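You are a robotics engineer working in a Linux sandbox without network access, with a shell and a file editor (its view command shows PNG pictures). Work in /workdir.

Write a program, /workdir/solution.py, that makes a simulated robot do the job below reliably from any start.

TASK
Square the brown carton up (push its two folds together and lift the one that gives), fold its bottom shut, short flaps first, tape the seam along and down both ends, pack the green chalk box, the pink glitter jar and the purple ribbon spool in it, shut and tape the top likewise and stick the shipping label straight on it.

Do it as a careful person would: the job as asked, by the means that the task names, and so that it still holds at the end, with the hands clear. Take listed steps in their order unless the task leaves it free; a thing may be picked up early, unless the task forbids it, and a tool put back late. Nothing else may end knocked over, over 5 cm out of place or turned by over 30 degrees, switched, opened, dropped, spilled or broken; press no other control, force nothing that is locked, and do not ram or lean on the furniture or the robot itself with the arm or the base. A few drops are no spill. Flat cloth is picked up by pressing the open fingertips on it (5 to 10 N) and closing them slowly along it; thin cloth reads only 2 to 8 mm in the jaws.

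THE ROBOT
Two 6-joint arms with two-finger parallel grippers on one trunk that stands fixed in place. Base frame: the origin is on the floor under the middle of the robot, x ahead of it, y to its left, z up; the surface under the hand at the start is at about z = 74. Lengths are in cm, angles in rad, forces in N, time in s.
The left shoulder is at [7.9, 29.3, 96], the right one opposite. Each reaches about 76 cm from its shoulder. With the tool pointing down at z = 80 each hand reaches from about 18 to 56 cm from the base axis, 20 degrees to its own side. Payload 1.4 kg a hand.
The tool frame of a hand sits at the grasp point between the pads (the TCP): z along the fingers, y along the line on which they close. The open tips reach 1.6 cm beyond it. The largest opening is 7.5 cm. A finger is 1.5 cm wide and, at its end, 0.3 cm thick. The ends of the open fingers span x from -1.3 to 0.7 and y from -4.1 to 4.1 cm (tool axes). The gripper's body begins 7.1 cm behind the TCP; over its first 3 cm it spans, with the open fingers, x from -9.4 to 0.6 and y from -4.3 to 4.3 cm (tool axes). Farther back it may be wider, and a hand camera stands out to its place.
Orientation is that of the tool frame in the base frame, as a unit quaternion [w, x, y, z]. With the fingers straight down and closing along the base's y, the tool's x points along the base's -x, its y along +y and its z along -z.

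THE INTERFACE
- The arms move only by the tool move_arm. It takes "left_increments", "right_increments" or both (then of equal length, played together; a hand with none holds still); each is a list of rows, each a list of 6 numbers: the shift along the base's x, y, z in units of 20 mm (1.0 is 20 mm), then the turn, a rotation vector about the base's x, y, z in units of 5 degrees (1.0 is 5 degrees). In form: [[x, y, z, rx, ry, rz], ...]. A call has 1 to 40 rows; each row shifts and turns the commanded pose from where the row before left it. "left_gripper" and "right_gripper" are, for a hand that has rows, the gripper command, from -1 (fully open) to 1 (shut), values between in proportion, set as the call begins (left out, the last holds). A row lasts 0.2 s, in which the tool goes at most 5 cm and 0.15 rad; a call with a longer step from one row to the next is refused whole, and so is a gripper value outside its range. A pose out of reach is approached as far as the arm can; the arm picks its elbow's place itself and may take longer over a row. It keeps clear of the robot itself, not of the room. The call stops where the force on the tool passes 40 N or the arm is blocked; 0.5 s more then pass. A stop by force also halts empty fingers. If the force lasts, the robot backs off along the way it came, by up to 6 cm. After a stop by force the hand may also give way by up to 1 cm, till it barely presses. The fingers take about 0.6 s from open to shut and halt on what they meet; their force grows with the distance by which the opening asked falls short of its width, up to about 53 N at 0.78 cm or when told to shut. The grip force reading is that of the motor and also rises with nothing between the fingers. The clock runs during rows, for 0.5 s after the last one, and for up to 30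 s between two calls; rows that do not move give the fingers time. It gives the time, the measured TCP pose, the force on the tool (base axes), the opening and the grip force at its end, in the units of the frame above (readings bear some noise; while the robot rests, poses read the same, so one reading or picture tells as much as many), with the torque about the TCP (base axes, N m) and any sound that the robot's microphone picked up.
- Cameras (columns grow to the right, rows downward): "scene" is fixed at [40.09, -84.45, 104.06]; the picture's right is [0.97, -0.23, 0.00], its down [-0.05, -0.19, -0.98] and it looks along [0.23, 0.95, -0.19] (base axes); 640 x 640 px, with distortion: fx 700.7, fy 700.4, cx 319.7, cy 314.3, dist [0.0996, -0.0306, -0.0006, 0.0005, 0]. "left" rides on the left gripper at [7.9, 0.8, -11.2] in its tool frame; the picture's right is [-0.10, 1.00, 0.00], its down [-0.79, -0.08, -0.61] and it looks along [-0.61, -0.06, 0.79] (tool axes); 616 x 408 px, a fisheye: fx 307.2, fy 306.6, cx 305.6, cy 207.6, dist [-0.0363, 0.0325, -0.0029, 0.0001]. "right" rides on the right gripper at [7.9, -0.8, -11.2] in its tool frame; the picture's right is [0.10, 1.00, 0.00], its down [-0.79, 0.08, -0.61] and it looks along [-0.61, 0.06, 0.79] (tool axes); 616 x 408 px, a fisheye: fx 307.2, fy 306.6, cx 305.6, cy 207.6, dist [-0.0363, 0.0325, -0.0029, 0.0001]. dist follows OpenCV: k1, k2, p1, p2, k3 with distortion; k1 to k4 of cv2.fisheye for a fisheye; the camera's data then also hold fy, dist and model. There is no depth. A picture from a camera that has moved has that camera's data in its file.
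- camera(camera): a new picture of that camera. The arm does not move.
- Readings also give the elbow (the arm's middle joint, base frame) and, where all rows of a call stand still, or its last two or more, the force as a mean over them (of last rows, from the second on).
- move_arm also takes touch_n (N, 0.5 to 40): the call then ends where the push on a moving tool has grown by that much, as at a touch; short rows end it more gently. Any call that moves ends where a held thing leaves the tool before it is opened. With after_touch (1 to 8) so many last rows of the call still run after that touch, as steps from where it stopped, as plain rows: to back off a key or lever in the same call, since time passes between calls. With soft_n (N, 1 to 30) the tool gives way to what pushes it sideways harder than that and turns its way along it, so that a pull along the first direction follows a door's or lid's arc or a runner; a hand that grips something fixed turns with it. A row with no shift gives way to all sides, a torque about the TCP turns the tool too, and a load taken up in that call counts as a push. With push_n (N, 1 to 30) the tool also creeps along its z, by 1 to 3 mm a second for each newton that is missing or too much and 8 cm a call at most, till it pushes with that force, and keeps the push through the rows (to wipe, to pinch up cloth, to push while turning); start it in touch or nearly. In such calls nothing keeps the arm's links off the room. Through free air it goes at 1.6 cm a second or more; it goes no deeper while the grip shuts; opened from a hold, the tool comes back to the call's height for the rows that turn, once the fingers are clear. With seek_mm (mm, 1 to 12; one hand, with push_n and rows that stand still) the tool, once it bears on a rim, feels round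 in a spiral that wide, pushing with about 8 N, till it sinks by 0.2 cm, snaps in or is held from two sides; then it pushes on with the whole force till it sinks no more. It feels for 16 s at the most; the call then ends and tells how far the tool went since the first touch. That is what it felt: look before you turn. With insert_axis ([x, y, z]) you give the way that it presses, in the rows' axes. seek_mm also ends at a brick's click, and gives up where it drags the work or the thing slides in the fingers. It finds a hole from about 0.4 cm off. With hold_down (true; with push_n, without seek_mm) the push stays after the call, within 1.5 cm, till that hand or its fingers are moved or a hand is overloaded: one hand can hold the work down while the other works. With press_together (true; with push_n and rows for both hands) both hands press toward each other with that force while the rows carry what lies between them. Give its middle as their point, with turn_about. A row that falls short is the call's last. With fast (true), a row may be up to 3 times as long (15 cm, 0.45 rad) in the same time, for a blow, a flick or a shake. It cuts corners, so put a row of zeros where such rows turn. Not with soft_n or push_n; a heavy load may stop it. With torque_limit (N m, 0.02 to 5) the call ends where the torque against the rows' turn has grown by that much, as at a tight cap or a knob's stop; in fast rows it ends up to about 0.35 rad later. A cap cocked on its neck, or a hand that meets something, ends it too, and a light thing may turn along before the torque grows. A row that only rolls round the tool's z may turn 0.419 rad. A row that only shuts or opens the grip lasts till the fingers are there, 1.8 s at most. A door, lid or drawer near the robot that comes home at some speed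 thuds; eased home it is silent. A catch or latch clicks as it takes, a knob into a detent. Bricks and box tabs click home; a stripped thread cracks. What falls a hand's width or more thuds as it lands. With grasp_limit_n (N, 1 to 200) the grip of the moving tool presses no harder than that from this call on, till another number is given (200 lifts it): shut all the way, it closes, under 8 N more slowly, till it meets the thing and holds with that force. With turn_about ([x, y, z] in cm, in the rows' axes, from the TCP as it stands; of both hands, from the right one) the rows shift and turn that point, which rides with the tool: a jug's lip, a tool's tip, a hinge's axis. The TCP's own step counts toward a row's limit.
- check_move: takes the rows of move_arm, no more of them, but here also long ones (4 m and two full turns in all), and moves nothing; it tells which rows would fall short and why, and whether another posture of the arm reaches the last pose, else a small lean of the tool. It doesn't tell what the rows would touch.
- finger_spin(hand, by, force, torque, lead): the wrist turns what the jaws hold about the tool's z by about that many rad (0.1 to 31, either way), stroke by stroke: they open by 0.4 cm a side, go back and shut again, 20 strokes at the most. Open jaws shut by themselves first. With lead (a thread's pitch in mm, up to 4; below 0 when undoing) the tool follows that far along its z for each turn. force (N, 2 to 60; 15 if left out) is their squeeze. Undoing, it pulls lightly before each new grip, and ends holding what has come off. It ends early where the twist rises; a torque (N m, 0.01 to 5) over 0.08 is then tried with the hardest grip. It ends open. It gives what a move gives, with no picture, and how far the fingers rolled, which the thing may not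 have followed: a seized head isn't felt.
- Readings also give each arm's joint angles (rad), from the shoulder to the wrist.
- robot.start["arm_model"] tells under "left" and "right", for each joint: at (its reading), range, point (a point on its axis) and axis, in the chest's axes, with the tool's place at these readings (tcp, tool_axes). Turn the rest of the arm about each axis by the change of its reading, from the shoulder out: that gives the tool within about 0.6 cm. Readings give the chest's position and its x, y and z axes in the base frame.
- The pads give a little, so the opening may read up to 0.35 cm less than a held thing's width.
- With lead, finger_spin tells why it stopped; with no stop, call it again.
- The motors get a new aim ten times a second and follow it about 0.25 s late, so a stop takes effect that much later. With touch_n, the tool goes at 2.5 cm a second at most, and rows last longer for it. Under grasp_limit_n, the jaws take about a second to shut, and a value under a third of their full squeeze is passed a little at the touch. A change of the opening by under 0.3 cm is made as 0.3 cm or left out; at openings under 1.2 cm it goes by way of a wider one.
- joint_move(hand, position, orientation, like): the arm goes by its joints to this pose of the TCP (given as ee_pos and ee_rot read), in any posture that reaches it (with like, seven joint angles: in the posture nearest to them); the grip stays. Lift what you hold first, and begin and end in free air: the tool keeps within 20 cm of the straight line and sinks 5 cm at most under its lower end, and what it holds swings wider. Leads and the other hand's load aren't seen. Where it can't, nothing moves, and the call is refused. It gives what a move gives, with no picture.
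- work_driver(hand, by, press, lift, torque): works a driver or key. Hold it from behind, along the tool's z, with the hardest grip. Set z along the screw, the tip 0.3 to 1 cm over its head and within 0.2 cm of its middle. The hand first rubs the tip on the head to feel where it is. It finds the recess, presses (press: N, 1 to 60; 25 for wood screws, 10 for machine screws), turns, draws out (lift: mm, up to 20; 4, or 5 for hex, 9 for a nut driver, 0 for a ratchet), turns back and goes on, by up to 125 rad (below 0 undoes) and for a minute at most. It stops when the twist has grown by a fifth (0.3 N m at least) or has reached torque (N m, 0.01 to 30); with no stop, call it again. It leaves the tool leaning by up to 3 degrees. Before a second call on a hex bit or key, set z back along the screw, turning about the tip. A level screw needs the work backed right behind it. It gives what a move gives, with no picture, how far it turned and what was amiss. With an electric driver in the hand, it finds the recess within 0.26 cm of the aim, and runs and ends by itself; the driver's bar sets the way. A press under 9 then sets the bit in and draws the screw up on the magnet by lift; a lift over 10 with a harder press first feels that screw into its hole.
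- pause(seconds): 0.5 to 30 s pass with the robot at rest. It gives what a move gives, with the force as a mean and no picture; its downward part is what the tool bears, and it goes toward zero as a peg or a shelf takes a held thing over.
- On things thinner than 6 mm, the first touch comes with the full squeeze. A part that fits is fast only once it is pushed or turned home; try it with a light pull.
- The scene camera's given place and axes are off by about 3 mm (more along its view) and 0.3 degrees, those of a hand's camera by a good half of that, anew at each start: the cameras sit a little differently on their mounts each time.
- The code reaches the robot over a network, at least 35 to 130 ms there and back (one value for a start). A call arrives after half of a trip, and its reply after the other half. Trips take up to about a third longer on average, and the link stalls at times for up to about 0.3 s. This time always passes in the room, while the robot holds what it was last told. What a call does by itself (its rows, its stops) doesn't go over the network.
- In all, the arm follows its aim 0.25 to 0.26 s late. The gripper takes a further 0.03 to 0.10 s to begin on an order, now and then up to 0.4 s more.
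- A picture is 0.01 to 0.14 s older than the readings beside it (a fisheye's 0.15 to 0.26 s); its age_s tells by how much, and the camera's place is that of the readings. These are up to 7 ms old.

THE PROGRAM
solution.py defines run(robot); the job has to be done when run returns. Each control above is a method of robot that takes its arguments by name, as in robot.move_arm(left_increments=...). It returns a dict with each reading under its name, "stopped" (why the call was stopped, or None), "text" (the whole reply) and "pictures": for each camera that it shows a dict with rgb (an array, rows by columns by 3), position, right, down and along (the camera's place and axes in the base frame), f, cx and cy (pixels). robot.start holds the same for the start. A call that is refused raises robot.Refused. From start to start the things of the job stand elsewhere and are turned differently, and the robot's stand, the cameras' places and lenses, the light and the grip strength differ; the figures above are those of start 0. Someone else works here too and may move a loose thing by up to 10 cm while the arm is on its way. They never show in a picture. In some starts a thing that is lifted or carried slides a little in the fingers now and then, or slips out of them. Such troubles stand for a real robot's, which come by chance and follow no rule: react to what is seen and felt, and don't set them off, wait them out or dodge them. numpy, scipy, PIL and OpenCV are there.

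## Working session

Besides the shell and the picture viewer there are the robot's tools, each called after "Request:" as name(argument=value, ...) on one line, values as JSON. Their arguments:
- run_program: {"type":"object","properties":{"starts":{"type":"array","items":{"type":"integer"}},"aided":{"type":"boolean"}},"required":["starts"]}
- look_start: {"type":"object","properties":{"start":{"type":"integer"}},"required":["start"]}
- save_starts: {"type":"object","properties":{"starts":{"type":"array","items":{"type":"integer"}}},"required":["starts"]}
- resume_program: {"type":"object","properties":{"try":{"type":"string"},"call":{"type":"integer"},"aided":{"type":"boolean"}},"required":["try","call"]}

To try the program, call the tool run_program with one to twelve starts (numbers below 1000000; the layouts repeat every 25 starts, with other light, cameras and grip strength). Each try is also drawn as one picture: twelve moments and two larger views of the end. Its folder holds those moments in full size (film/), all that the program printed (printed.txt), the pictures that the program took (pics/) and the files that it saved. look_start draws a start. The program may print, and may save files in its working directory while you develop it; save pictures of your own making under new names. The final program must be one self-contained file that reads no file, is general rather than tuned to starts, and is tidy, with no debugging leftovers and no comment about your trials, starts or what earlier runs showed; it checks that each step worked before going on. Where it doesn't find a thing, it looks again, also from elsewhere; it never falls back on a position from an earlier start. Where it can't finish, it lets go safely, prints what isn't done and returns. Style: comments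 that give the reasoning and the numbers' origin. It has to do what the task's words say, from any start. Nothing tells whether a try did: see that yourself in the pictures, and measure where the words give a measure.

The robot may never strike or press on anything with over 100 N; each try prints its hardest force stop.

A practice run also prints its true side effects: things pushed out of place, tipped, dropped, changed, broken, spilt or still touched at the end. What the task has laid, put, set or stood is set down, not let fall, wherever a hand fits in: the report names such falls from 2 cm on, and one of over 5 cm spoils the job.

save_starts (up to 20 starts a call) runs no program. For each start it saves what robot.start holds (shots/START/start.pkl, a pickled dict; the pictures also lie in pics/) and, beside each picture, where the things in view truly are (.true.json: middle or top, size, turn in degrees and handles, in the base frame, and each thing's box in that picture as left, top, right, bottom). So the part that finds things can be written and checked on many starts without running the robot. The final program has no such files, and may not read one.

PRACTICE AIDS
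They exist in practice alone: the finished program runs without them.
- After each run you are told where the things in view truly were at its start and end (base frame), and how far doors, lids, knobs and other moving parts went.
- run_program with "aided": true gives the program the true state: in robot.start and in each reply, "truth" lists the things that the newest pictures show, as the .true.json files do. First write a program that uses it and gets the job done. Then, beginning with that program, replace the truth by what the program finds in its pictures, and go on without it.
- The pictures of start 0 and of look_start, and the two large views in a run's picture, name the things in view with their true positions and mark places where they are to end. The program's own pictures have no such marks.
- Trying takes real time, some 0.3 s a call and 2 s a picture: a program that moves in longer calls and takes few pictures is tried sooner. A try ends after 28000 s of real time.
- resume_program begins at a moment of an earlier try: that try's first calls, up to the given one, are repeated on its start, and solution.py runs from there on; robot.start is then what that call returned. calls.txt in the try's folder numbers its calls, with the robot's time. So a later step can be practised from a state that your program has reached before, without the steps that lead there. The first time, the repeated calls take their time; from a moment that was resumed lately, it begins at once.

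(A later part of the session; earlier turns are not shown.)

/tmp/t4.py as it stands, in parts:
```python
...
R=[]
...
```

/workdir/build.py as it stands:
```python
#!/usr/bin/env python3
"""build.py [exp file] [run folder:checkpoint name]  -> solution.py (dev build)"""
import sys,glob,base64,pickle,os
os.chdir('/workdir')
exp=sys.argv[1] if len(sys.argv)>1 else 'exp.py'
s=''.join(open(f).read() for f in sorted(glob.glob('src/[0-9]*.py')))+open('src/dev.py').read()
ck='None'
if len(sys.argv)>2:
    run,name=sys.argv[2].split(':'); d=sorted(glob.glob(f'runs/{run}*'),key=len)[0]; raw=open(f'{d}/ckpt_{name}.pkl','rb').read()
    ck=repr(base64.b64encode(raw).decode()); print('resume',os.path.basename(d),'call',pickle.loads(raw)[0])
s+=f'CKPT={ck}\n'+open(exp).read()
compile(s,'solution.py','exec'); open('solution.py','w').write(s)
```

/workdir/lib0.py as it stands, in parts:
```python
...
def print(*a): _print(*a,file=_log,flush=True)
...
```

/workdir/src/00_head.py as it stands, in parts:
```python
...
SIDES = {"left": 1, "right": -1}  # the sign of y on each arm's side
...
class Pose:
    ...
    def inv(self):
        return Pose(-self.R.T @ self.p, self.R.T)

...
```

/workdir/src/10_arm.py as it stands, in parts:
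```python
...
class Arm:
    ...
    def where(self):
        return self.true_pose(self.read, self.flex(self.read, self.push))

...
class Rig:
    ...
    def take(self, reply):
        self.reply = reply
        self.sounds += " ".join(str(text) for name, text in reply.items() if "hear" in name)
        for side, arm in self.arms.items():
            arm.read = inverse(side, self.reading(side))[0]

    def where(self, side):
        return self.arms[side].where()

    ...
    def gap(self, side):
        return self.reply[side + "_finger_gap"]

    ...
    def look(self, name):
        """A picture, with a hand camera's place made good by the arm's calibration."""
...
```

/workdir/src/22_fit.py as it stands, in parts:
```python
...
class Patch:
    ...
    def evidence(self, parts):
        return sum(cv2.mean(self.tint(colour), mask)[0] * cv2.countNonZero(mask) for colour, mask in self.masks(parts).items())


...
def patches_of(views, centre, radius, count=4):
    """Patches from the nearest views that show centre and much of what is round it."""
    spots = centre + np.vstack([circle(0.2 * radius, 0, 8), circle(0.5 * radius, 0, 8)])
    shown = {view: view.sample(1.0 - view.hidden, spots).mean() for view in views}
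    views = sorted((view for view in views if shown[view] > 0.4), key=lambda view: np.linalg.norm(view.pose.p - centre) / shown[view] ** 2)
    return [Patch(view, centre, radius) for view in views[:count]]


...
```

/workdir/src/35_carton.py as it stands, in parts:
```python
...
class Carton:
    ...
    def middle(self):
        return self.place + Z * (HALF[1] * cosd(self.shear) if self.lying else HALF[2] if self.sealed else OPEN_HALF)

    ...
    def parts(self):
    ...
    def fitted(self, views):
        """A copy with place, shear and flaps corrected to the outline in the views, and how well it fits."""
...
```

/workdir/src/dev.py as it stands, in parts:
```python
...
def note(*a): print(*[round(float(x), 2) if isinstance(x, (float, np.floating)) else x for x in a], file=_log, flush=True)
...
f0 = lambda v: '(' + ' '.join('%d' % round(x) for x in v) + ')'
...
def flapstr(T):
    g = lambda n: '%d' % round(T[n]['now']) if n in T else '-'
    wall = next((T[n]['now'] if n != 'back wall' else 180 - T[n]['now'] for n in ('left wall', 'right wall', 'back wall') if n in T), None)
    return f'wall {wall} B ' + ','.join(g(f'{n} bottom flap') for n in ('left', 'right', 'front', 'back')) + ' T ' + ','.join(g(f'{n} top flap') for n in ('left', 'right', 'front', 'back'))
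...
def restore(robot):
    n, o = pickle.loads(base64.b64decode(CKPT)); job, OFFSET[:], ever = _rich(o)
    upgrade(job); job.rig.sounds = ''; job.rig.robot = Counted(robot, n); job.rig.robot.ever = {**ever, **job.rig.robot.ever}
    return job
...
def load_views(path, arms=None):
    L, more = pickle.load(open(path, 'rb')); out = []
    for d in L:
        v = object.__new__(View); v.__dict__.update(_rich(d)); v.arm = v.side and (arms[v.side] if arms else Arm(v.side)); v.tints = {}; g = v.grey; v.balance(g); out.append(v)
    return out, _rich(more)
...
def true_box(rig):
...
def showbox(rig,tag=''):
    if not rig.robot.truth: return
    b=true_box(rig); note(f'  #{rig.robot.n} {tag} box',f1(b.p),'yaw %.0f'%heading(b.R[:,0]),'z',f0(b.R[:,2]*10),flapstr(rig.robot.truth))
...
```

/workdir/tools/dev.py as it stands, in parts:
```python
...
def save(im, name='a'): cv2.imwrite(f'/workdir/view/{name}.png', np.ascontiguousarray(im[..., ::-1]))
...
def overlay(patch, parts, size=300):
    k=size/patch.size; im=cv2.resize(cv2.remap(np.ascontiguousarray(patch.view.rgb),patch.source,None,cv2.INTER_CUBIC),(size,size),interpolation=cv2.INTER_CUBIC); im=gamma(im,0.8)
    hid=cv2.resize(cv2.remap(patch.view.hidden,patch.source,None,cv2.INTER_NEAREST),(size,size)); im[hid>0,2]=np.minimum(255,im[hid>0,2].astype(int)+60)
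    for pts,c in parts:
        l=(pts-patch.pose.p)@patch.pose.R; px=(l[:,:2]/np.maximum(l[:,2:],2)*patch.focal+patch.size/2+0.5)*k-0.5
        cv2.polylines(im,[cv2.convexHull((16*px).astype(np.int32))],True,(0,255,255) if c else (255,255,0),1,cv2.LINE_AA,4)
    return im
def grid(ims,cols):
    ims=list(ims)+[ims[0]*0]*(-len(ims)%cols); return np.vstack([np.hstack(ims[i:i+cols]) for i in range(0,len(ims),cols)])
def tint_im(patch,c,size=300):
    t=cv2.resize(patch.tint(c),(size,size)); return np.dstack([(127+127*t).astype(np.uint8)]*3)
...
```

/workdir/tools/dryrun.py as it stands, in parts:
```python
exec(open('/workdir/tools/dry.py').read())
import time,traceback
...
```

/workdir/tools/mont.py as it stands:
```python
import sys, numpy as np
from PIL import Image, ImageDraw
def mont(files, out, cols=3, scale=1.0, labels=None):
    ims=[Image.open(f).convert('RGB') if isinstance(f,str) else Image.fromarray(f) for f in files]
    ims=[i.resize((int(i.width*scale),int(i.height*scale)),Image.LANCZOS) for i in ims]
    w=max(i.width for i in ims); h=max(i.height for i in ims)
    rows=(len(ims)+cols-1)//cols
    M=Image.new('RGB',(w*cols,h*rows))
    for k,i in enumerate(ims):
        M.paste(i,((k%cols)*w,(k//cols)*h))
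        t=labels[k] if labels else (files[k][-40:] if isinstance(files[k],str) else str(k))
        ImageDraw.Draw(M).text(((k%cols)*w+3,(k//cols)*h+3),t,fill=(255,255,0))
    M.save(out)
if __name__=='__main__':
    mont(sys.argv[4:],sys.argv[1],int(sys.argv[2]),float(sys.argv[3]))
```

```bash
cd /workdir; cat tools/dev.py | head -60; cat > /tmp/t.py <<'EOF'
exec(open('/workdir/tools/dry.py').read())
for f in ('104_start146/see_210','104_start146/see_223','104_start146/see_240','104_start149/see_199','104_start109/see_195'):
    V,M=load_views(f'runs/{f}.pkl'); c=M['carton']; seen,q=c.fitted(V); P=patches_of(V,seen.middle().p,25)
    print(f,c.flaps,seen.flaps,flapstr(M['truth']))
    for k in (0,1):
        s=copy(seen); s.flaps=seen.flaps.copy(); s.flaps[k]=90; base=[p.evidence(s.parts()) for p in P]; row=[]
        for a in (0,10,30,50,70):
            s.flaps[k]=a; row.append(f0([p.evidence(s.parts())-b for p,b in zip(P,base)]))
        print('   ',k,*row)
V,M=load_views('runs/104_start146/see_240.pkl'); seen,q=M['carton'].fitted(V)
EOF
python3 /tmp/t.py
```

```text
import os,sys,glob,pickle,json
sys.path.insert(0,'/workdir/tools')
_c=os.getcwd(); os.chdir('/tmp')
for _f in sorted(glob.glob('/workdir/src/[0-9]*.py'))+['/workdir/src/dev.py']: exec(compile(open(_f).read(),_f,'exec'))
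os.chdir(_c); _log=sys.stdout
import camlib as cl
from mont import mont
def ortho(v, frame, xr, yr, z=0, s=30, step=2):
    xs = np.arange(xr[0], xr[1], 1 / s); ys = np.arange(yr[1], yr[0], -1 / s); gx, gy = np.meshgrid(xs, ys)
    px = v.project(frame(np.column_stack([gx.ravel(), gy.ravel(), np.full(gx.size, z)]))).astype(np.float32).reshape(*gx.shape, 2)
    im = cv2.remap(np.ascontiguousarray(v.rgb), px[..., 0], px[..., 1], cv2.INTER_CUBIC)
    if step:
        for x in range(int(np.ceil(xr[0] / step)) * step, int(xr[1]) + 1, step):
            c = int((x - xr[0]) * s); cv2.putText(im, str(x), (c + 2, 12), 0, 0.4, (255, 255, 0))
            for y in range(int(np.ceil(yr[0] / step)) * step, int(yr[1]) + 1, step):
                r = int((yr[1] - y) * s); cv2.circle(im, (c, r), 1, (0, 255, 0), -1); cv2.putText(im, str(y), (2, r), 0, 0.4, (255, 255, 0))
    return im
def save(im, name='a'): cv2.imwrite(f'/workdir/view/{name}.png', np.ascontiguousarray(im[..., ::-1]))
def gamma(im, g=0.6): return (255 * (im / 255.0) ** g).astype(np.uint8)
def overlay(patch, parts, size=300):
    k=size/patch.size; im=cv2.resize(cv2.remap(np.ascontiguousarray(patch.view.rgb),patch.source,None,cv2.INTER_CUBIC),(size,size),interpolation=cv2.INTER_CUBIC); im=gamma(im,0.8)
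    hid=cv2.resize(cv2.remap(patch.view.hidden,patch.source,None,cv2.INTER_NEAREST),(size,size)); im[hid>0,2]=np.minimum(255,im[hid>0,2].astype(int)+60)
    for pts,c in parts:
        l=(pts-patch.pose.p)@patch.pose.R; px=(l[:,:2]/np.maximum(l[:,2:],2)*patch.focal+patch.size/2+0.5)*k-0.5
        cv2.polylines(im,[cv2.convexHull((16*px).astype(np.int32))],True,(0,255,255) if c else (255,255,0),1,cv2.LINE_AA,4)
    return im
def grid(ims,cols):
    ims=list(ims)+[ims[0]*0]*(-len(ims)%cols); return np.vstack([np.hstack(ims[i:i+cols]) for i in range(0,len(ims),cols)])
def tint_im(patch,c,size=300):
    t=cv2.resize(patch.tint(c),(size,size)); return np.dstack([(127+127*t).astype(np.uint8)]*3)
class StartRobot:
    def __init__(s,k): s.start=pickle.load(open(f'/workdir/shots/{k}/start.pkl','rb'))
    def camera(s,camera): return s.start
104_start146/see_210 [10. 90. -5. -5.] [10. 90. -5. -5.] wall 87.2 B 95,96,-2,-5 T 0,0,1,-
    0 (188 -6 110) (172 -5 154) (72 -4 81) (0 -3 0) (0 -2 0)
    1 (-1 -941 -24) (-4 -866 0) (-3 -668 0) (0 -360 0) (0 0 0)
104_start146/see_223 [50. 90.  0. -5.] [50. 90.  0. -5.] wall 87.2 B 89,87,0,-5 T 0,-,1,1
    0 (-583 0 148) (-331 0 155) (-82 0 43) (25 0 0) (43 0 0)
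    1 (-611 -819 -37) (-420 -739 -3) (-65 -497 0) (0 -262 0) (0 0 0)
104_start146/see_240 [-5. 90.  0. -5.] [-5. 90.  0. -5.] wall 87.2 B 89,87,0,-5 T 0,0,1,-
    0 (179 0 125) (143 0 121) (26 0 66) (0 0 0) (0 0 0)
    1 (-133 -844 -32) (0 -751 -1) (0 -501 0) (0 -258 0) (0 0 0)
104_start149/see_199 [-5.  0.  0.  0.] [-5.  0.  0.  0.] wall 86.1 B 0,0,0,-3 T 0,0,1,1
    0 (461 0 397) (338 0 189) (79 0 2) (0 0 0) (0 0 0)
    1 (26 1424 109) (-5 1280 11) (-2 823 0) (-1 372 0) (0 0 0)
104_start109/see_195 [90. 90.  0.  0.] [90. 90.  0.  0.] wall 87.2 B 88,85,-2,-3 T 0,0,1,-
    0 (84 -26 0) (67 -17 -69) (37 -14 -1) (0 -10 0) (0 -6 0)
    1 (-110 -949 -95) (-4 -812 -17) (0 -348 -1) (0 -55 0) (0 0 0)
```

```bash
cd /workdir; cat > /tmp/t.py <<'EOF'
exec(open('/workdir/tools/dry.py').read())
ims=[]
for f in ('104_start146/see_240','104_start146/see_210'):
    V,M=load_views(f'runs/{f}.pkl'); seen=M['carton']; P=patches_of(V,seen.middle().p,25)
    ims+=[overlay(p,seen.parts(),400) for p in P]
    if len(ims)==3: ims+=[tint_im(p,'card',400) for p in P]
save(grid(ims,3))
EOF
rm -f view/a.png; python3 /tmp/t.py
```

```text
(no output)
```

View /workdir/view/a.png

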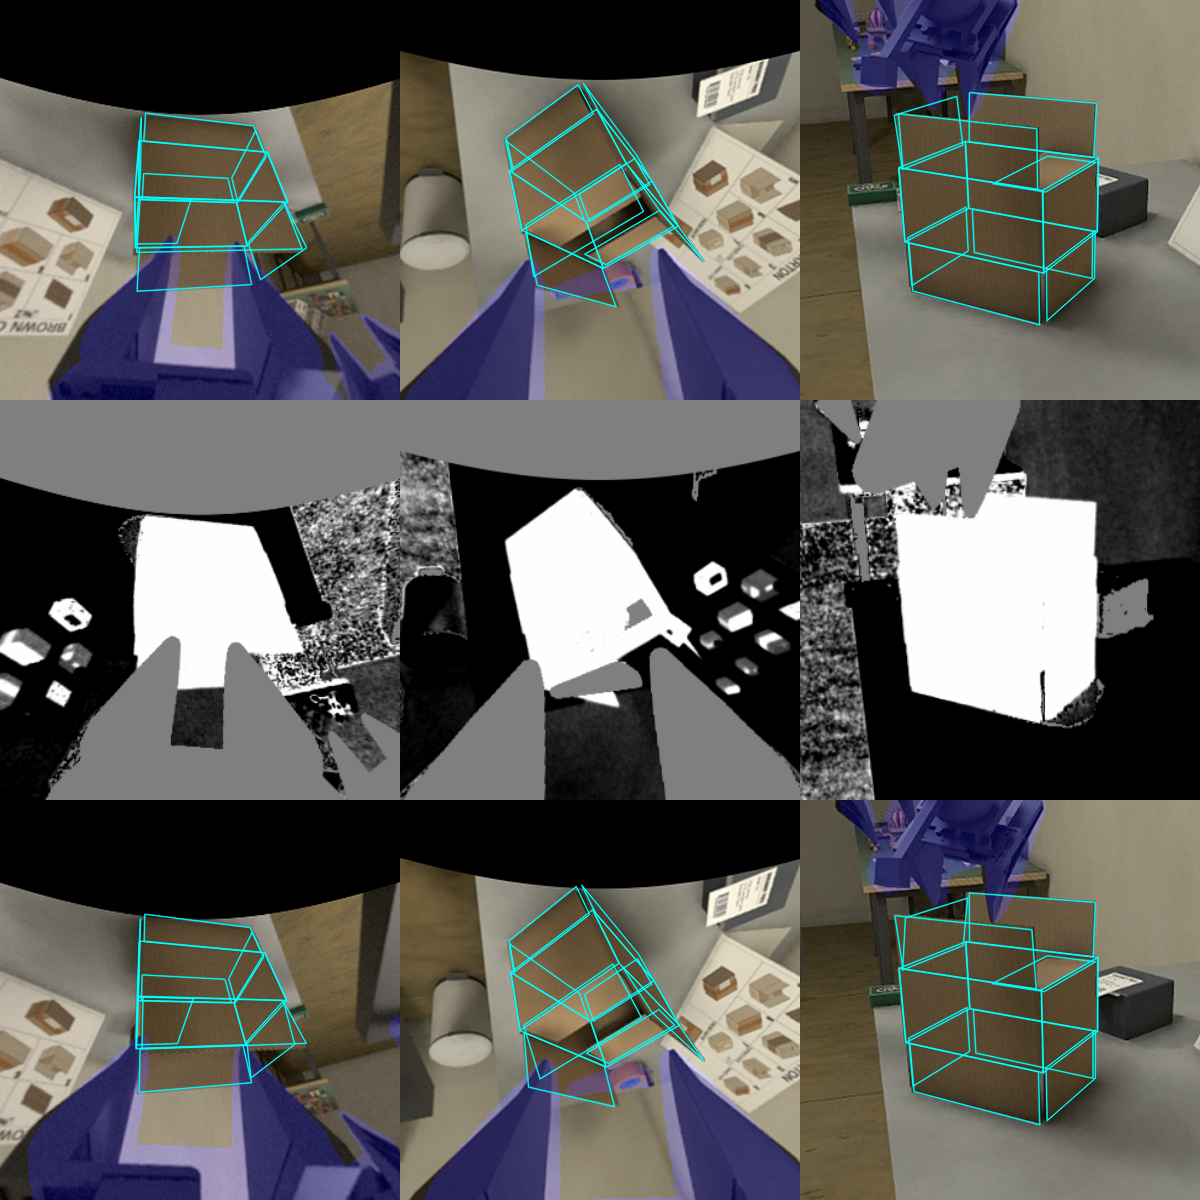

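```bash
cd /workdir; awk '/STOP 260/,0' runs/104_start146/log.txt | cut -c1-170 | head -30; sed -n '260,285p' runs/104_start146/calls.txt | tr '\n' ';'; echo; echo '## 129'; awk '/===== 7/,0' runs/104_start129/log.txt | grep -v "^      err\|behind" | cut -c1-200 | head -60
```

```text
  STOP 260 row 2 (row 2: the arm would meet the other arm; short by 0.5 cm and 0.07 rad)
TROUBLE row 2 (row 2: the arm would meet the other arm; short by 0.5 cm and 0.07 rad) ['fold_short:rig.play({side: [at(side, stage) for sta']
  ERR 267 right [0.024, -0.017, -0.142, 0.1] try_step
  ERR 269 right [0.025, 0.003, -0.246, 0.041] try_step
  ERR 271 right [0.026, 0.012, -0.324, 0.018] try_step
  ERR 272 right [0.021, 0.036, -0.406, 0.038] try_step
  ERR 273 right [0.026, 0.069, -0.47, 0.045] try_step
  ERR 274 right [0.025, 0.126, -0.537, 0.071] try_step
  catch up 275 left False [ 0.3 -0.3 -0.4] [-0.2  0.1  0.5]
  ERR 277 right [0.108, -0.355, 0.039, 0.013] travel
  catch up 277 right False [-5.3 -5.5 -8.9] [ 3.9 20.5 -2. ]
  #283 SEE 45.5 -12.7 132.5 S sh 0 (15 90 40 -5) q 0.91 | err -0.1 0.3 0.0 1 wall 87.8 B 89,86,53,-6 T 1,0,8,-
  confirm [0.  0.3 0.6] 0.93 0.92
#290 astride l tip 38.7 -5.6 97.9 lag -0.1 0.1 0.1 (0 0 0) F (0 0 2) g 6.02
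#290 astride r tip 49.8 -16.0 92.5 lag 0.7 0.4 0.5 (1 -2 0) F (3 1 4) g 5.98
  #292 9 behind -0.6 -0.3 F 2.3 2.7 box 44.4 -13.7 86.2 yaw 135 z (0 0 -10) wall 87.5 B 89,90,54,-6 T -,0,10,1
  #293 22 behind -0.3 -0.1 F 1.9 2.6 box 44.3 -13.9 86.2 yaw 135 z (0 0 -10) wall 87.2 B 89,92,56,-6 T -,0,10,1
  #294 35 behind -0.3 0.2 F 1.6 2.8 box 44.2 -13.9 86.1 yaw 136 z (0 0 -10) wall 87.2 B 89,93,57,-6 T -,0,11,1
  #295 45 behind -0.2 -0.1 F 1.3 2.7 box 44.1 -14.1 86.1 yaw 136 z (0 0 -10) wall 87.2 B 89,101,57,-6 T -,0,11,1
  #296 58 behind -0.5 -0.1 F 1.0 2.6 box 44.0 -14.3 86.1 yaw 137 z (0 0 -10) wall 87.2 B 89,106,56,-6 T -,0,10,1
  #297 75 behind -0.5 -0.1 F 1.0 2.5 box 44.0 -14.8 86.1 yaw 137 z (0 0 -10) wall 87.2 B 89,112,58,-6 T -,0,10,1
  #298 105 behind 0.6 0.1 F 1.7 2.6 box 44.0 -15.0 86.1 yaw 137 z (0 0 -10) wall 87.3 B 106,120,57,-9 T -,0,10,1
  #299 138 behind 2.0 0.6 F 3.7 3.3 box 44.3 -15.1 86.1 yaw 137 z (0 0 -10) wall 89.2 B 126,125,57,-11 T 1,0,-,2
  ERR 300 left [-0.014, 0.051, 0.019, 0.128] fold_short
  #300 138 behind 1.5 0.3 F 5.6 3.8 box 44.4 -15.1 86.1 yaw 137 z (0 0 -10) wall 89.7 B 134,128,59,-12 T 1,0,-,2
  ERR 301 left [-0.014, 0.062, 0.033, 0.172] fold_short
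  #301 138 behind 1.5 0.3 F 6.0 4.1 box 44.4 -15.1 86.1 yaw 137 z (0 0 -10) wall 89.8 B 135,129,59,-12 T 1,0,-,2
  STOP 303 row 7 (row 7: the arm would meet the other arm; short by 0.5 cm and 0.017 rad)
TROUBLE row 7 (row 7: the arm would meet the other arm; short by 0.5 cm and 0.017 rad) ['fold_short:rig.play({side: [at(side, stage) for sta']
  catch up 315 left False [-0.1 -0.2  1.3] [ 1.2 -0.6 -0.1]
260 525.7 s move_arm;261 526.6 s move_arm;262 528.0 s move_arm;263 529.1 s move_arm;264 530.5 s move_arm;265 531.7 s move_arm;266 533.1 s move_arm;267 534.2 s move_arm;268 535.4 s move_arm;269 536.6 s move_arm;270 537.8 s move_arm;271 539.0 s move_arm;272 540.3 s move_arm;273 541.5 s move_arm;274 542.7 s move_arm;275 548.8 s move_arm;276 549.9 s move_arm;277 553.7 s move_arm;278 555.3 s move_arm;279 560.1 s move_arm;280 560.1 s camera;281 563.0 s move_arm;282 563.1 s camera;283 563.1 s camera;284 566.7 s move_arm;285 568.5 s move_arm;
## 129
===== 7 pack it
  confirm [ 0.  -0.2 -0.4] 0.95 0.95
  #345 SEE 36.4 -3.9 49.8 S sh 1 (5 0 20 0) q 0.94 | err 0.0 0.0 -0.1 -1 wall 89.4 B -,90,90,90 T 0,0,1,-1
  hover 348 chalk box [-0.3  0.5  2.2] 0.82
  hover 354 chalk box [0.  0.  0.2] 0.89
#355 chalk box l tip 30.9 29.5 74.7 lag -0.3 -0.2 -0.2 (0 0 -1) F (0 1 2) g 5.19
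    chalk box in box 24.2 27.2 1.3 tilt 0 in hand -3.0 -0.7 1.3
  moves chalk box left [31.5 31.9 82.2] [31.5 31.9 82.2] 3
  hover 366 chalk box [ 0.  -0.5 -0.3] 0.79
  hover 371 chalk box [ 0.  -0.1  0.2] 0.86
#372 chalk box l tip 31.9 34.2 74.6 lag -0.4 0.2 -0.2 (0 0 0) F (-1 1 1) g 5.19
    chalk box in box 24.3 27.5 1.1 tilt 0 in hand -1.6 0.2 0.8
  confirm [-0.1 -0.3  1.1] 0.93 0.92
#380 in l tip 32.0 -9.9 77.9 lag 0.3 -0.3 0.2 (0 -1 0) F (1 0 1) g 5.19
  #380  box 36.4 -3.8 79.2 yaw 49 z (0 0 10) wall 89.4 B 90,90,90,90 T -,0,1,-1
    chalk box in box -5.0 -0.5 4.4 tilt 6 in hand -2.5 0.1 0.6
    chalk box in box -5.0 -0.5 1.9 tilt 0 in hand -6.0 1.7 18.5
  #387 SEE 36.4 -3.8 49.8 S sh -0 (5 0 0 0) q 0.92 | err 0.0 -0.0 -0.1 -1 wall 89.4 B -,90,90,90 T 0,0,1,-1
  hover 390 glitter jar [ 0.3 -0.4  0. ] 0.52
  STOP 391 row 2 (row 2: the arm would meet the robot's body; short by 1.8 cm and 0.0 rad)
TROUBLE row 2 (row 2: the arm would meet the robot's body; short by 1.8 cm and 0.0 rad) ['pack_item:take_item(rig, "left", name, PACKING_LEA', 'take_item:grip = close_in(rig, side, name, choose,', 'cl
  #398 SEE 36.3 -3.9 49.7 S sh 0 (0 0 0 0) q 0.90 | err 0.1 -0.1 -0.1 -1 wall 89.4 B 90,90,-,90 T 0,0,1,-1
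  hover 401 glitter jar [-0. -0.  0.] 0.53
  STOP 404 row 1 (row 1: the arm would meet the robot's body; short by 0.5 cm and 0.0 rad)
TROUBLE row 1 (row 1: the arm would meet the robot's body; short by 0.5 cm and 0.0 rad) ['pack_item:take_item(rig, "left", name, PACKING_LEA', 'take_item:grip = close_in(rig, side, name, choose,', 'cl
  catch up 408 left False [-0.3  0.1 -0.6] [-0.2 -0.3 -0.1]
  #414 SEE 36.2 -3.9 49.7 S sh 0 (0 0 0 0) q 0.89 | err 0.2 -0.1 -0.1 -1 wall 89.4 B 90,90,-,90 T 0,0,1,-1
  hover 417 glitter jar [ 0.1 -0.   0. ] 0.49
  hover 423 glitter jar [0.1 0.1 0. ] 0.49
#424 glitter jar l tip 28.5 22.6 75.8 lag -0.3 0.2 -0.3 (1 1 -1) F (0 1 2) g 4.5
    glitter jar in box 15.2 23.9 1.8 tilt 0 in hand 0.5 -0.5 1.7
  confirm [ 0.  -0.3  0.2] 0.83 0.81
#431 in l tip 38.3 -3.0 78.6 lag -0.2 0.0 0.5 (-1 0 0) F (-1 0 2) g 4.5
  #431  box 36.4 -3.8 79.2 yaw 49 z (0 0 10) wall 89.4 B 90,90,90,90 T 0,-,1,-1
    glitter jar in box 2.0 -0.4 4.7 tilt 9 in hand -0.0 -0.5 1.4
    glitter jar in box 1.8 -0.8 2.4 tilt 6 in hand -3.8 -2.9 19.2
  #438 SEE 36.2 -4.1 49.0 S sh -2 (0 0 0 0) q 0.88 | err 0.3 0.0 -0.1 -0 wall 89.4 B -,90,90,90 T 0,0,1,-1
  hover 441 ribbon spool [0.1 0.2 0. ] 0.64
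  hover 447 ribbon spool [ 0.1 -0.   0. ] 0.58
#448 ribbon spool l tip 40.0 30.2 75.0 lag -0.2 -0.1 -0.2 (0 0 -1) F (-1 -1 2) g 5.02
    ribbon spool in box 28.5 19.9 1.4 tilt 0 in hand 0.5 0.0 1.3
#456 in l tip 40.3 2.0 78.4 lag 0.0 -0.0 0.3 (0 0 0) F (0 0 2) g 5.02
  #456  box 36.4 -3.8 79.2 yaw 49 z (0 0 10) wall 89.4 B 90,90,90,90 T 0,-,1,-1
    ribbon spool in box 7.2 1.3 4.9 tilt 4 in hand 0.2 -0.4 1.1
    ribbon spool in box 7.0 1.3 2.2 tilt 0 in hand -1.9 -0.7 19.4
  #463 SEE 36.2 -4.1 48.9 S sh -2 (0 0 0 0) q 0.85 | err 0.3 0.0 -0.1 -0 wall 89.4 B -,90,90,90 T 0,0,1,-1
CKPT 8 463 944.0
===== 8 fold its top
  #476 SEE 50.2 -15.7 135.4 S sh -1 (0 0 0 5) q 0.91 | err -0.2 0.3 -0.0 -0 wall 89.4 B 90,90,90,90 T 0,0,1,1
  confirm [-0.  -0.1 -0. ] 0.79 0.79
#480 astride l tip 42.6 -8.6 91.1 lag 0.1 -0.1 0.2 (0 0 0) F (-1 2 2) g 6.12
#480 astride r tip 58.0 -23.0 89.3 lag 0.1 0.0 -0.3 (0 0 0) F (4 -1 1) g 5.95
  ERR 487 left [-0.004, 0.033, 0.018, -0.129] fold_short
  STOP 489 stopped in row 4 (left hand): the held thing left the tool; the commanded pose is now the measured one
TROUBLE stopped in row 4 (left hand): the held thing left the tool; the commanded pose is now the measured one ['fold_short:rig.play({side: [at(side, stage) for sta']
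  catch up 503 right False [-0.5 -0.2 -0.1] [-0.2  0.8  0.1]
  #509 SEE 54.1 -17.3 153.0 S sh -3 (0 45 0 0) q 0.89 | err -0.1 0.2 -0.0 -0 wall 89.4 B 90,90,90,90 T -2,42,1,-2
  confirm [-0.1 -0.1 -0.3] 0.82 0.82
  #522 SEE 50.5 -16.4 135.9 S sh -1 (0 45 0 0) q 0.85 | err -0.1 0.2 -0.1 -0 wall 89.4 B 90,-,90,90 T -2,42,1,0
  confirm [-0.4  0.2  0.3] 0.76 0.75
```

```bash
cd /workdir; cat src/70_pack.py
```

```text
# ---------------------------------------------------------------- the things to pack
# Frame of each: origin under its middle, x along its length.

PACKING_LEANS, MOVING_LEANS = (-10, -20), (-20, -30, -10, 5, 20, 35, 48)


def packed(x, y, z, bearing, sideways, endways):
    return Pose((x, y, z), exp(np.radians([sideways, endways, 0])) @ rot(Z, bearing) @ DOWN)


# Where the tool lets each go, in the carton's frame. The hand with its camera is longer than the
# carton, so it leans away from the camera, which then clears the flaps.
# They stand in a row with the tall jar in the middle, where the short flaps do not reach down.
PACKED = {"chalk box": packed(-7.2, 0, 5.3, 0, -4, 11), "glitter jar": packed(2.0, -1.0, 5.7, 180, -7, -11),
          "ribbon spool": packed(7.2, 0.8, 5.7, 185, 4, -6)}


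def item_grip(name, bearing, lean):
    """Tool pose, in a thing's frame, whose fingertips reach 1.5 cm down its sides. The chalk box
    is taken near one end, so that the rest of it lies under the palm."""
    along = 2.0 * (name == "chalk box") - max(0, lean - 20) / 35  # fingers that lie flat reach past the middle
    at = rot(Z, bearing) @ vec(along, 0, ITEMS[name][2] - 1.5)
    return Pose(at, aslant(bearing, lean)) @ Pose((0.3, 0, -1.6 + abs(lean) / 90))


def grip_ease(rig, side, name, tool):
    if rig.margin(side, tool) < 0.02:
        return -1.0
    return min(1.5, ease(rig, side, [tool, eased(rig, side, tool + 6 * Z)], ignore=(name, "table", "other arm")))


def handiest(rig, side, name, pose, leans):
    """The ease of the best grip on a thing at pose, and that grip; of equals, the earlier lean."""
    best = (-9, None)
    for lean in leans:
        grips = [item_grip(name, bearing, lean) for bearing in range(0, 360, 180 if name == "chalk box" else 15)]
        option = max(((grip_ease(rig, side, name, pose @ grip), grip) for grip in grips), key=lambda option: option[0])
        if option[0] > best[0] + 0.1:
            best = option
        if best[0] > 1.0:
            break
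    return best


def holding(rig, side, name):
    return -0.7 < rig.gap(side) - ITEMS[name][1] < 0.4


def check_hold(rig, side):
    name = rig.arms[side].holds[0]
    if not holding(rig, side, name):
        raise Trouble(f"lost the {name}")


def take_item(rig, side, name, leans):
    def choose(pose):
        score, grip = handiest(rig, side, name, pose, leans)
        if score < 0:
            raise Trouble(f"the {name} is out of reach")
        return grip

    park(rig, OTHER[side])
    grip = close_in(rig, side, name, choose, 7.5)
    rig.grip(side, 0, grasp_limit_n=20)  # thirty times their weight, and short of denting them
    st(rig, name, side); showitem(rig, name, side)  # DEV
    if not holding(rig, side, name):
        raise Trouble(f"missed the {name}")
    del rig.room[name]
    arm = rig.arms[side]
    arm.holds = name, grip
    arm.held = placed(grip.inv(), np.array([(x * (ITEMS[name][0] - 4.6), 0, 1.5, 3.0) for x in (-0.5, 0.5)]))
    rise(rig, side, 6)
    check_hold(rig, side)
    return grip


def let_go(rig, side, height):
    arm = rig.arms[side]
    check_hold(rig, side)
    rig.grip(side, ITEMS[arm.holds[0]][1] + 0.9, grasp_limit_n=200)
    arm.empty()
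    rise(rig, side, height, speed=1.2)


def set_down(rig, side, place):
    name, grip = rig.arms[side].holds
    travel(rig, side, eased(rig, side, place @ grip + 5 * Z))
    rig.go(side, place @ grip + 2 * Z)
    rig.settle(side)
    rig.go(side, place @ grip + -0.2 * Z, speed=0.5)
    let_go(rig, side, 6)
    put(rig, name, place)


def packing_way(rig, name, place):
    """Straight down, but a centimetre farther from the end wall till the thing is inside."""
    inward = -np.sign(PACKED[name].p[0]) * (name != "glitter jar") * X
    return [eased(rig, "left", place @ (PACKED[name] + (h * Z + (h > 3) * inward))) for h in (18, 14, 11, 8, 5, 2.5, 0)]


def pack_item(rig, name, carton):
    take_item(rig, "left", name, PACKING_LEANS)
    way = packing_way(rig, name, carton.place)
    travel(rig, "left", way[0])
    confirm(rig, carton)
    rig.go("left", way[1])
    rig.settle("left")
    check_hold(rig, "left")
    rig.go("left", *way[2:], speed=0.8)
    st(rig, 'in', 'left'); showbox(rig); showitem(rig, name)  # DEV
    let_go(rig, "left", 16)
    showitem(rig, name)  # DEV
```

```bash
cd /workdir; awk '/===== 8/,0' runs/104_start129/log.txt | cut -c1-170 | sed -n '2,50p'; echo; awk '/===== 8/,/===== 9/' runs/104_start108/log.txt | cut -c1-170 | sed -n '2,16p'
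```

```text
  #476 SEE 50.2 -15.7 135.4 S sh -1 (0 0 0 5) q 0.91 | err -0.2 0.3 -0.0 -0 wall 89.4 B 90,90,90,90 T 0,0,1,1
  confirm [-0.  -0.1 -0. ] 0.79 0.79
#480 astride l tip 42.6 -8.6 91.1 lag 0.1 -0.1 0.2 (0 0 0) F (-1 2 2) g 6.12
#480 astride r tip 58.0 -23.0 89.3 lag 0.1 0.0 -0.3 (0 0 0) F (4 -1 1) g 5.95
  #482 9 behind -0.5 -0.2 F 2.4 2.8 box 50.1 -16.1 79.2 yaw 135 z (0 0 10) wall 89.4 B 90,90,90,90 T 9,10,1,1
  #483 22 behind 0.2 0.7 F 2.7 3.6 box 50.1 -16.1 79.2 yaw 135 z (0 0 10) wall 89.4 B 90,90,90,90 T 12,12,1,1
  #484 35 behind 0.6 1.1 F 3.4 5.0 box 50.1 -16.1 79.2 yaw 135 z (0 0 10) wall 89.4 B 90,90,90,90 T 19,19,1,1
  #485 35 behind 0.3 0.6 F 3.8 5.7 box 50.1 -16.1 79.2 yaw 135 z (0 0 10) wall 89.4 B 90,90,90,90 T 20,26,1,1
  #486 45 behind 0.1 -0.3 F 3.9 5.3 box 50.2 -16.2 79.2 yaw 135 z (0 0 10) wall 89.4 B 90,90,90,90 T 18,51,1,1
  ERR 487 left [-0.004, 0.033, 0.018, -0.129] fold_short
  #487 58 behind 0.4 -0.4 F 4.3 4.8 box 50.3 -16.3 79.2 yaw 135 z (0 0 10) wall 89.4 B 90,90,90,90 T 21,65,1,1
  #488 75 behind 0.2 -0.8 F 4.5 3.9 box 52.0 -17.8 79.2 yaw 136 z (0 0 10) wall 89.4 B 90,90,90,90 T 4,86,1,1
  STOP 489 stopped in row 4 (left hand): the held thing left the tool; the commanded pose is now the measured one
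TROUBLE stopped in row 4 (left hand): the held thing left the tool; the commanded pose is now the measured one ['fold_short:rig.play({side: [at(side, stage) for sta']
  catch up 503 right False [-0.5 -0.2 -0.1] [-0.2  0.8  0.1]
  #509 SEE 54.1 -17.3 153.0 S sh -3 (0 45 0 0) q 0.89 | err -0.1 0.2 -0.0 -0 wall 89.4 B 90,90,90,90 T -2,42,1,-2
  confirm [-0.1 -0.1 -0.3] 0.82 0.82
  #522 SEE 50.5 -16.4 135.9 S sh -1 (0 45 0 0) q 0.85 | err -0.1 0.2 -0.1 -0 wall 89.4 B 90,-,90,90 T -2,42,1,0
  confirm [-0.4  0.2  0.3] 0.76 0.75
#528 astride l tip 42.6 -9.3 90.7 lag -0.2 0.1 -0.3 (0 1 1) F (0 0 2) g 6.0
#528 astride r tip 55.8 -21.5 89.1 lag 0.1 -0.1 0.5 (0 0 0) F (-1 0 1) g 5.95
  #530 9 behind -0.4 -0.7 F 2.6 2.1 box 50.6 -16.9 79.2 yaw 136 z (0 0 10) wall 89.4 B -,90,90,90 T 5,53,1,0
  #531 22 behind 0.2 -0.5 F 2.7 1.5 box 50.7 -17.0 79.2 yaw 136 z (0 0 10) wall 89.4 B -,90,90,90 T 8,60,1,0
  #532 35 behind 0.0 0.3 F 2.7 1.8 box 51.3 -17.5 79.2 yaw 136 z (0 0 10) wall 89.4 B -,90,90,90 T 9,64,1,0
  #533 45 behind -0.0 0.4 F 2.7 2.3 box 51.6 -17.8 79.2 yaw 135 z (0 0 10) wall 89.4 B -,90,90,90 T 8,69,1,0
  #534 58 behind -0.4 0.5 F 2.2 2.9 box 52.2 -18.4 79.2 yaw 135 z (0 0 10) wall 89.4 B -,90,90,90 T 5,78,1,0
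  #535 75 behind -0.5 -0.7 F 1.6 2.0 box 53.1 -19.1 79.2 yaw 136 z (0 0 10) wall 89.4 B -,90,90,90 T -1,43,1,0
  #536 105 behind 2.0 0.1 F 3.6 2.1 box 57.0 -17.5 79.6 yaw 159 z (0 0 10) wall 89.4 B 90,90,90,90 T -13,43,1,-7
  #537 105 behind 2.1 0.1 F 5.6 2.2 box 57.1 -17.4 79.7 yaw 159 z (0 0 10) wall 89.4 B 90,90,90,90 T -13,43,1,-7
  #538 105 behind 2.2 0.1 F 6.0 2.3 box 57.1 -17.4 79.7 yaw 159 z (0 0 10) wall 89.4 B 90,90,90,90 T -14,43,1,-7
  SOUND 540 ['thud']
  #545 SEE 47.2 -16.0 139.4 S sh -0 (0 35 0 0) q 0.86 | err -0.3 -0.0 -0.1 -1 wall 89.4 B 90,-,90,90 T -6,32,0,-1
  confirm [ 0.2 -0.2 -1.2] 0.82 0.81
  #558 SEE 50.0 -16.7 136.1 S sh -1 (-5 35 0 0) q 0.86 | err -0.1 0.2 -0.0 -0 wall 89.4 B 90,-,90,90 T -6,32,0,0
  confirm [-0.3  0.1  0.4] 0.76 0.75
#563 astride l tip 42.1 -9.6 91.0 lag -0.1 -0.0 0.0 (0 0 0) F (0 -1 1) g 6.0
#563 astride r tip 56.2 -22.1 88.8 lag 0.3 0.1 -0.2 (0 0 0) F (-4 0 0) g 5.95
  #565 9 behind -0.4 -1.3 F 2.5 1.5 box 50.4 -17.5 79.2 yaw 136 z (0 0 10) wall 89.4 B -,90,90,90 T 2,53,0,0
  #566 22 behind -0.2 -0.5 F 2.3 1.0 box 50.5 -17.6 79.2 yaw 135 z (0 0 10) wall 89.4 B -,90,90,90 T 8,54,0,0
  #567 35 behind 0.0 0.3 F 2.4 1.3 box 51.0 -17.9 79.2 yaw 135 z (0 0 10) wall 89.4 B -,90,90,90 T 8,58,0,0
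  #568 45 behind -0.0 0.4 F 2.3 1.8 box 51.4 -18.2 79.2 yaw 135 z (0 0 10) wall 89.4 B -,90,90,90 T 8,65,0,0
  #569 58 behind -0.2 0.2 F 2.0 2.1 box 51.8 -18.6 79.2 yaw 135 z (0 0 10) wall 89.4 B -,90,90,90 T 6,76,0,0
  #570 75 behind -0.4 -1.1 F 1.6 1.0 box 52.8 -19.5 79.2 yaw 136 z (0 0 10) wall 89.4 B 90,-,90,90 T 0,43,0,0
  #571 105 behind 2.1 0.0 F 3.6 1.0 box 56.7 -17.5 79.4 yaw 159 z (0 0 10) wall 89.4 B 90,90,90,90 T -14,42,0,-6
  #572 105 behind 2.2 -0.0 F 5.6 1.0 box 56.7 -17.5 79.4 yaw 160 z (0 0 10) wall 89.4 B 90,90,90,90 T -15,42,0,-6
  #573 105 behind 2.2 -0.0 F 6.0 1.0 box 56.7 -17.4 79.4 yaw 160 z (0 0 10) wall 89.4 B 90,90,90,90 T -15,42,0,-6
  #580 SEE 50.9 -19.0 140.0 S sh -1 (-5 35 0 0) q 0.86 | err 0.1 0.0 -0.0 -1 wall 89.4 B 90,90,90,90 T -3,32,0,-1
  confirm [-0.1  0.1 -0.7] 0.84 0.83
  #593 SEE 49.9 -16.4 135.4 S sh -1 (0 35 0 0) q 0.86 | err -0.0 0.2 -0.0 -0 wall 89.4 B 90,-,90,90 T -3,32,0,1

  confirm [-0.   0.4  0.3] 0.97 0.95
  #439 SEE 43.4 -11.0 106.4 S sh -2 (0 0 5 0) q 0.95 | err 0.0 0.2 -0.0 1 wall 89.5 B 90,90,90,90 T 0,0,0,0
  confirm [-0.   0.2 -0.2] 0.98 0.98
  #452 SEE 48.5 -19.5 136.3 S sh -1 (0 0 0 0) q 0.93 | err 0.1 0.3 -0.1 1 wall 89.5 B 90,-,90,90 T 0,0,0,0
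  confirm [-0.2 -0.   1.2] 0.96 0.95
#459 astride l tip 40.7 -12.4 90.9 lag -0.0 0.1 -0.1 (0 0 0) F (1 0 3) g 6.08
#459 astride r tip 56.1 -26.7 90.0 lag -0.1 0.1 0.5 (0 0 0) F (0 0 2) g 5.96
  #461 9 behind -0.2 -0.3 F 2.8 2.6 box 48.2 -19.6 79.2 yaw 137 z (0 0 10) wall 89.5 B 90,90,-,90 T 8,11,0,0
  #462 22 behind 0.4 0.6 F 3.2 3.4 box 48.2 -19.6 79.2 yaw 137 z (0 0 10) wall 89.5 B 90,90,-,90 T 14,12,0,0
  #463 35 behind 0.4 1.3 F 3.7 5.0 box 48.2 -19.6 79.2 yaw 137 z (0 0 10) wall 89.5 B 90,90,90,- T 18,17,0,0
  #464 35 behind 0.4 0.5 F 4.2 5.5 box 48.2 -19.6 79.2 yaw 137 z (0 0 10) wall 89.5 B 90,90,-,90 T 17,28,0,0
  #465 45 behind 0.6 0.4 F 4.9 6.0 box 48.2 -19.6 79.2 yaw 137 z (0 0 10) wall 89.5 B 90,90,-,90 T 26,39,0,0
  #466 58 behind -0.1 -0.8 F 4.8 5.1 box 48.2 -19.6 79.2 yaw 137 z (0 0 10) wall 89.5 B 90,90,-,90 T 54,65,0,0
  #467 75 behind 0.5 -0.7 F 5.4 4.3 box 48.6 -20.1 79.2 yaw 138 z (0 0 10) wall 89.5 B 90,90,90,90 T 62,82,0,0
  #468 105 behind -0.9 -0.3 F 4.4 3.9 box 48.9 -20.3 79.2 yaw 137 z (0 0 10) wall 89.5 B 90,90,90,90 T 141,104,0,0
```

```bash
cd /workdir; cat > exp.py <<'EOF'
def experiment(robot):
    job=restore(robot); rig=job.rig; rig.take(robot.start)
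    for c in ('left','right','scene'): rig.look(c)
    b=true_box(rig); 
    for s in SIDES:
        w=b.inv()@rig.where(s); g=rig.gap(s); note(s,'gap',g,'tips',w((0.2,-g/2,1.6)),w((0.2,g/2,1.6)),w.R.T, rig.reply[s+'_grasp_force'])
    showbox(rig)
EOF
./build.py exp.py 104_start129:8
```

```text
resume 104_start129 call 463
```

Request:
resume_program(try="104_start129", call=486, aided=true)

```text
start 129: the program ran to its end; ended at 988 s after 3 calls; force stops 0; side effects: prize carton left top is still touched; prize carton right top is still touched; picture: runs/105_start129/film.png
truly, at the start (base frame, cm): brown carton middle [44.4, -12.4, 74.2], turned -110.0 degrees; green chalk box middle [51.5, 4.0, 75.2], turned -89.0 degrees; brown carton inside top [40.2, -10.9, 81.3], turned -110.0 degrees; pink glitter jar middle [28.8, 22.2, 75.8], turned 65.0 degrees; purple ribbon spool middle [59.9, 6.8, 75.4], turned -165.0 degrees; shipping label middle [53.8, 17.5, 81.5], turned -90.0 degrees; brown carton back bottom flap middle [31.5, -22.7, 75.1], turned to 0.0 degrees (shut 90.0, open 0.0); brown carton back wall middle [39.6, -25.6, 75.1], turned to 178.0 degrees (shut 90.0, open 0.0); brown carton right bottom flap middle [30.9, -25.7, 74.4], turned to -0.0 degrees (shut 90.0, open 0.0); brown carton front bottom flap middle [36.2, -9.5, 74.2], turned to 0.0 degrees (shut 90.0, open 0.0); brown carton left bottom flap middle [37.6, -6.8, 74.8], turned to 0.0 degrees (shut 90.0, open 0.0); brown carton left wall middle [45.4, -9.6, 74.8], turned to 2.0 degrees (shut 90.0, open 0.0); brown carton back top flap middle [47.8, -28.5, 75.1], turned to 0.0 degrees (shut 90.0, open 0.0); brown carton front top flap middle [52.5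, -15.3, 74.2], turned to 0.0 degrees (shut 90.0, open 0.0); brown carton left top flap middle [53.1, -12.4, 74.8], turned to 0.0 degrees (shut 90.0, open 0.0); blue tape gun middle [46.9, -50.1, 76.9], turned 10.0 degrees
truly, at the end (base frame, cm): brown carton middle [55.2, -12.0, 79.2], turned -45.0 degrees; green chalk box middle [54.0, -20.3, 75.9], turned 136.0 degrees; pink glitter jar middle [49.4, -15.2, 76.4], turned 155.0 degrees; shipping label middle [53.8, 17.5, 81.5], turned -90.0 degrees; brown carton left top flap middle [43.7, -10.7, 87.3], turned to 18.2 degrees (shut 90.0, open 0.0); brown carton right top flap middle [55.3, -22.4, 86.2], turned to 50.6 degrees (shut 90.0, open 0.0); brown carton back top flap middle [45.1, -22.2, 87.9], turned to 0.9 degrees (shut 90.0, open 0.0); brown carton front top flap middle [55.1, -12.0, 87.9], turned to 0.6 degrees (shut 90.0, open 0.0); brown carton left wall middle [42.9, -9.9, 79.2], turned to 89.4 degrees (shut 90.0, open 0.0); brown carton right wall middle [57.3, -24.4, 79.2], turned to 89.4 degrees (shut 90.0, open 0.0); brown carton back wall middle [45.1, -22.2, 79.2], turned to 90.6 degrees (shut 90.0, open 0.0); brown carton left bottom flap middle [45.5, -12.4, 74.6], turned to 89.8 degrees (shut 90.0, open 0.0); brown carton right bottom flap middle [54.7, -21.8, 74.5], turned to 89.8 degrees (shut 90.0, open 0.0); brown carton back bottom flap middle [47.6, -19.7, 74.2], turned to 90.0 degrees (shut 90.0, open 0.0); brown carton front bottom flap middle [52.6, -14.5, 74.2], turned to 90.1 degrees (shut 90.0, open 0.0); leaflet middle [79.4, -17.0, 87.3], turned -90.0 degrees
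truly, parts that move: brown carton back bottom flap turns from 90 (shut) to 0 (open) degrees: 0 at the start, -15.6 to 90.3 on the way, 90 at the end; brown carton back wall turns from 90 (shut) to 0 (open) degrees: 178 at the start, 45 to 178 on the way, 90.6 at the end; brown carton right bottom flap turns from 90 (shut) to 0 (open) degrees: -0 at the start, -0 to 140.7 on the way, 89.8 at the end; brown carton front bottom flap turns from 90 (shut) to 0 (open) degrees: 0 at the start, -1.5 to 90.3 on the way, 90.1 at the end; brown carton left bottom flap turns from 90 (shut) to 0 (open) degrees: 0 at the start, 0 to 146.9 on the way, 89.8 at the end; brown carton left wall turns from 90 (shut) to 0 (open) degrees: 2 at the start, 2 to 135 on the way, 89.4 at the end; brown carton back top flap turns from 90 (shut) to 0 (open) degrees: 0 at the start, -1 to 2.4 on the way, 0.9 at the end; brown carton front top flap turns from 90 (shut) to 0 (open) degrees: 0 at the start, 0 to 3.3 on the way, 0.6 at the end
```

```bash
cd /workdir; cat runs/105_start129/log.txt; rm -f view/a.png; python3 tools/mont.py view/a.png 2 1 $(ls runs/105_start129/pics/*.png | tail -3)
```

```text
left gap 5.04 tips [ 9.2 -0.5  6.7] [ 4.8 -0.5  9.2] [[ 0.  -1.   0. ]
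 [-0.9 -0.   0.5]
 [-0.5 -0.  -0.9]] 2.5
right gap 3.5 tips [-5.9 -0.3  7.7] [-2.4  0.   7.8] [[-0.1  0.9 -0.4]
 [ 1.   0.1  0. ]
 [ 0.  -0.4 -0.9]] 2.1
  #466  box 50.2 -16.2 79.2 yaw 135 z (0 0 10) wall 89.4 B 90,90,90,90 T 18,51,1,1
```

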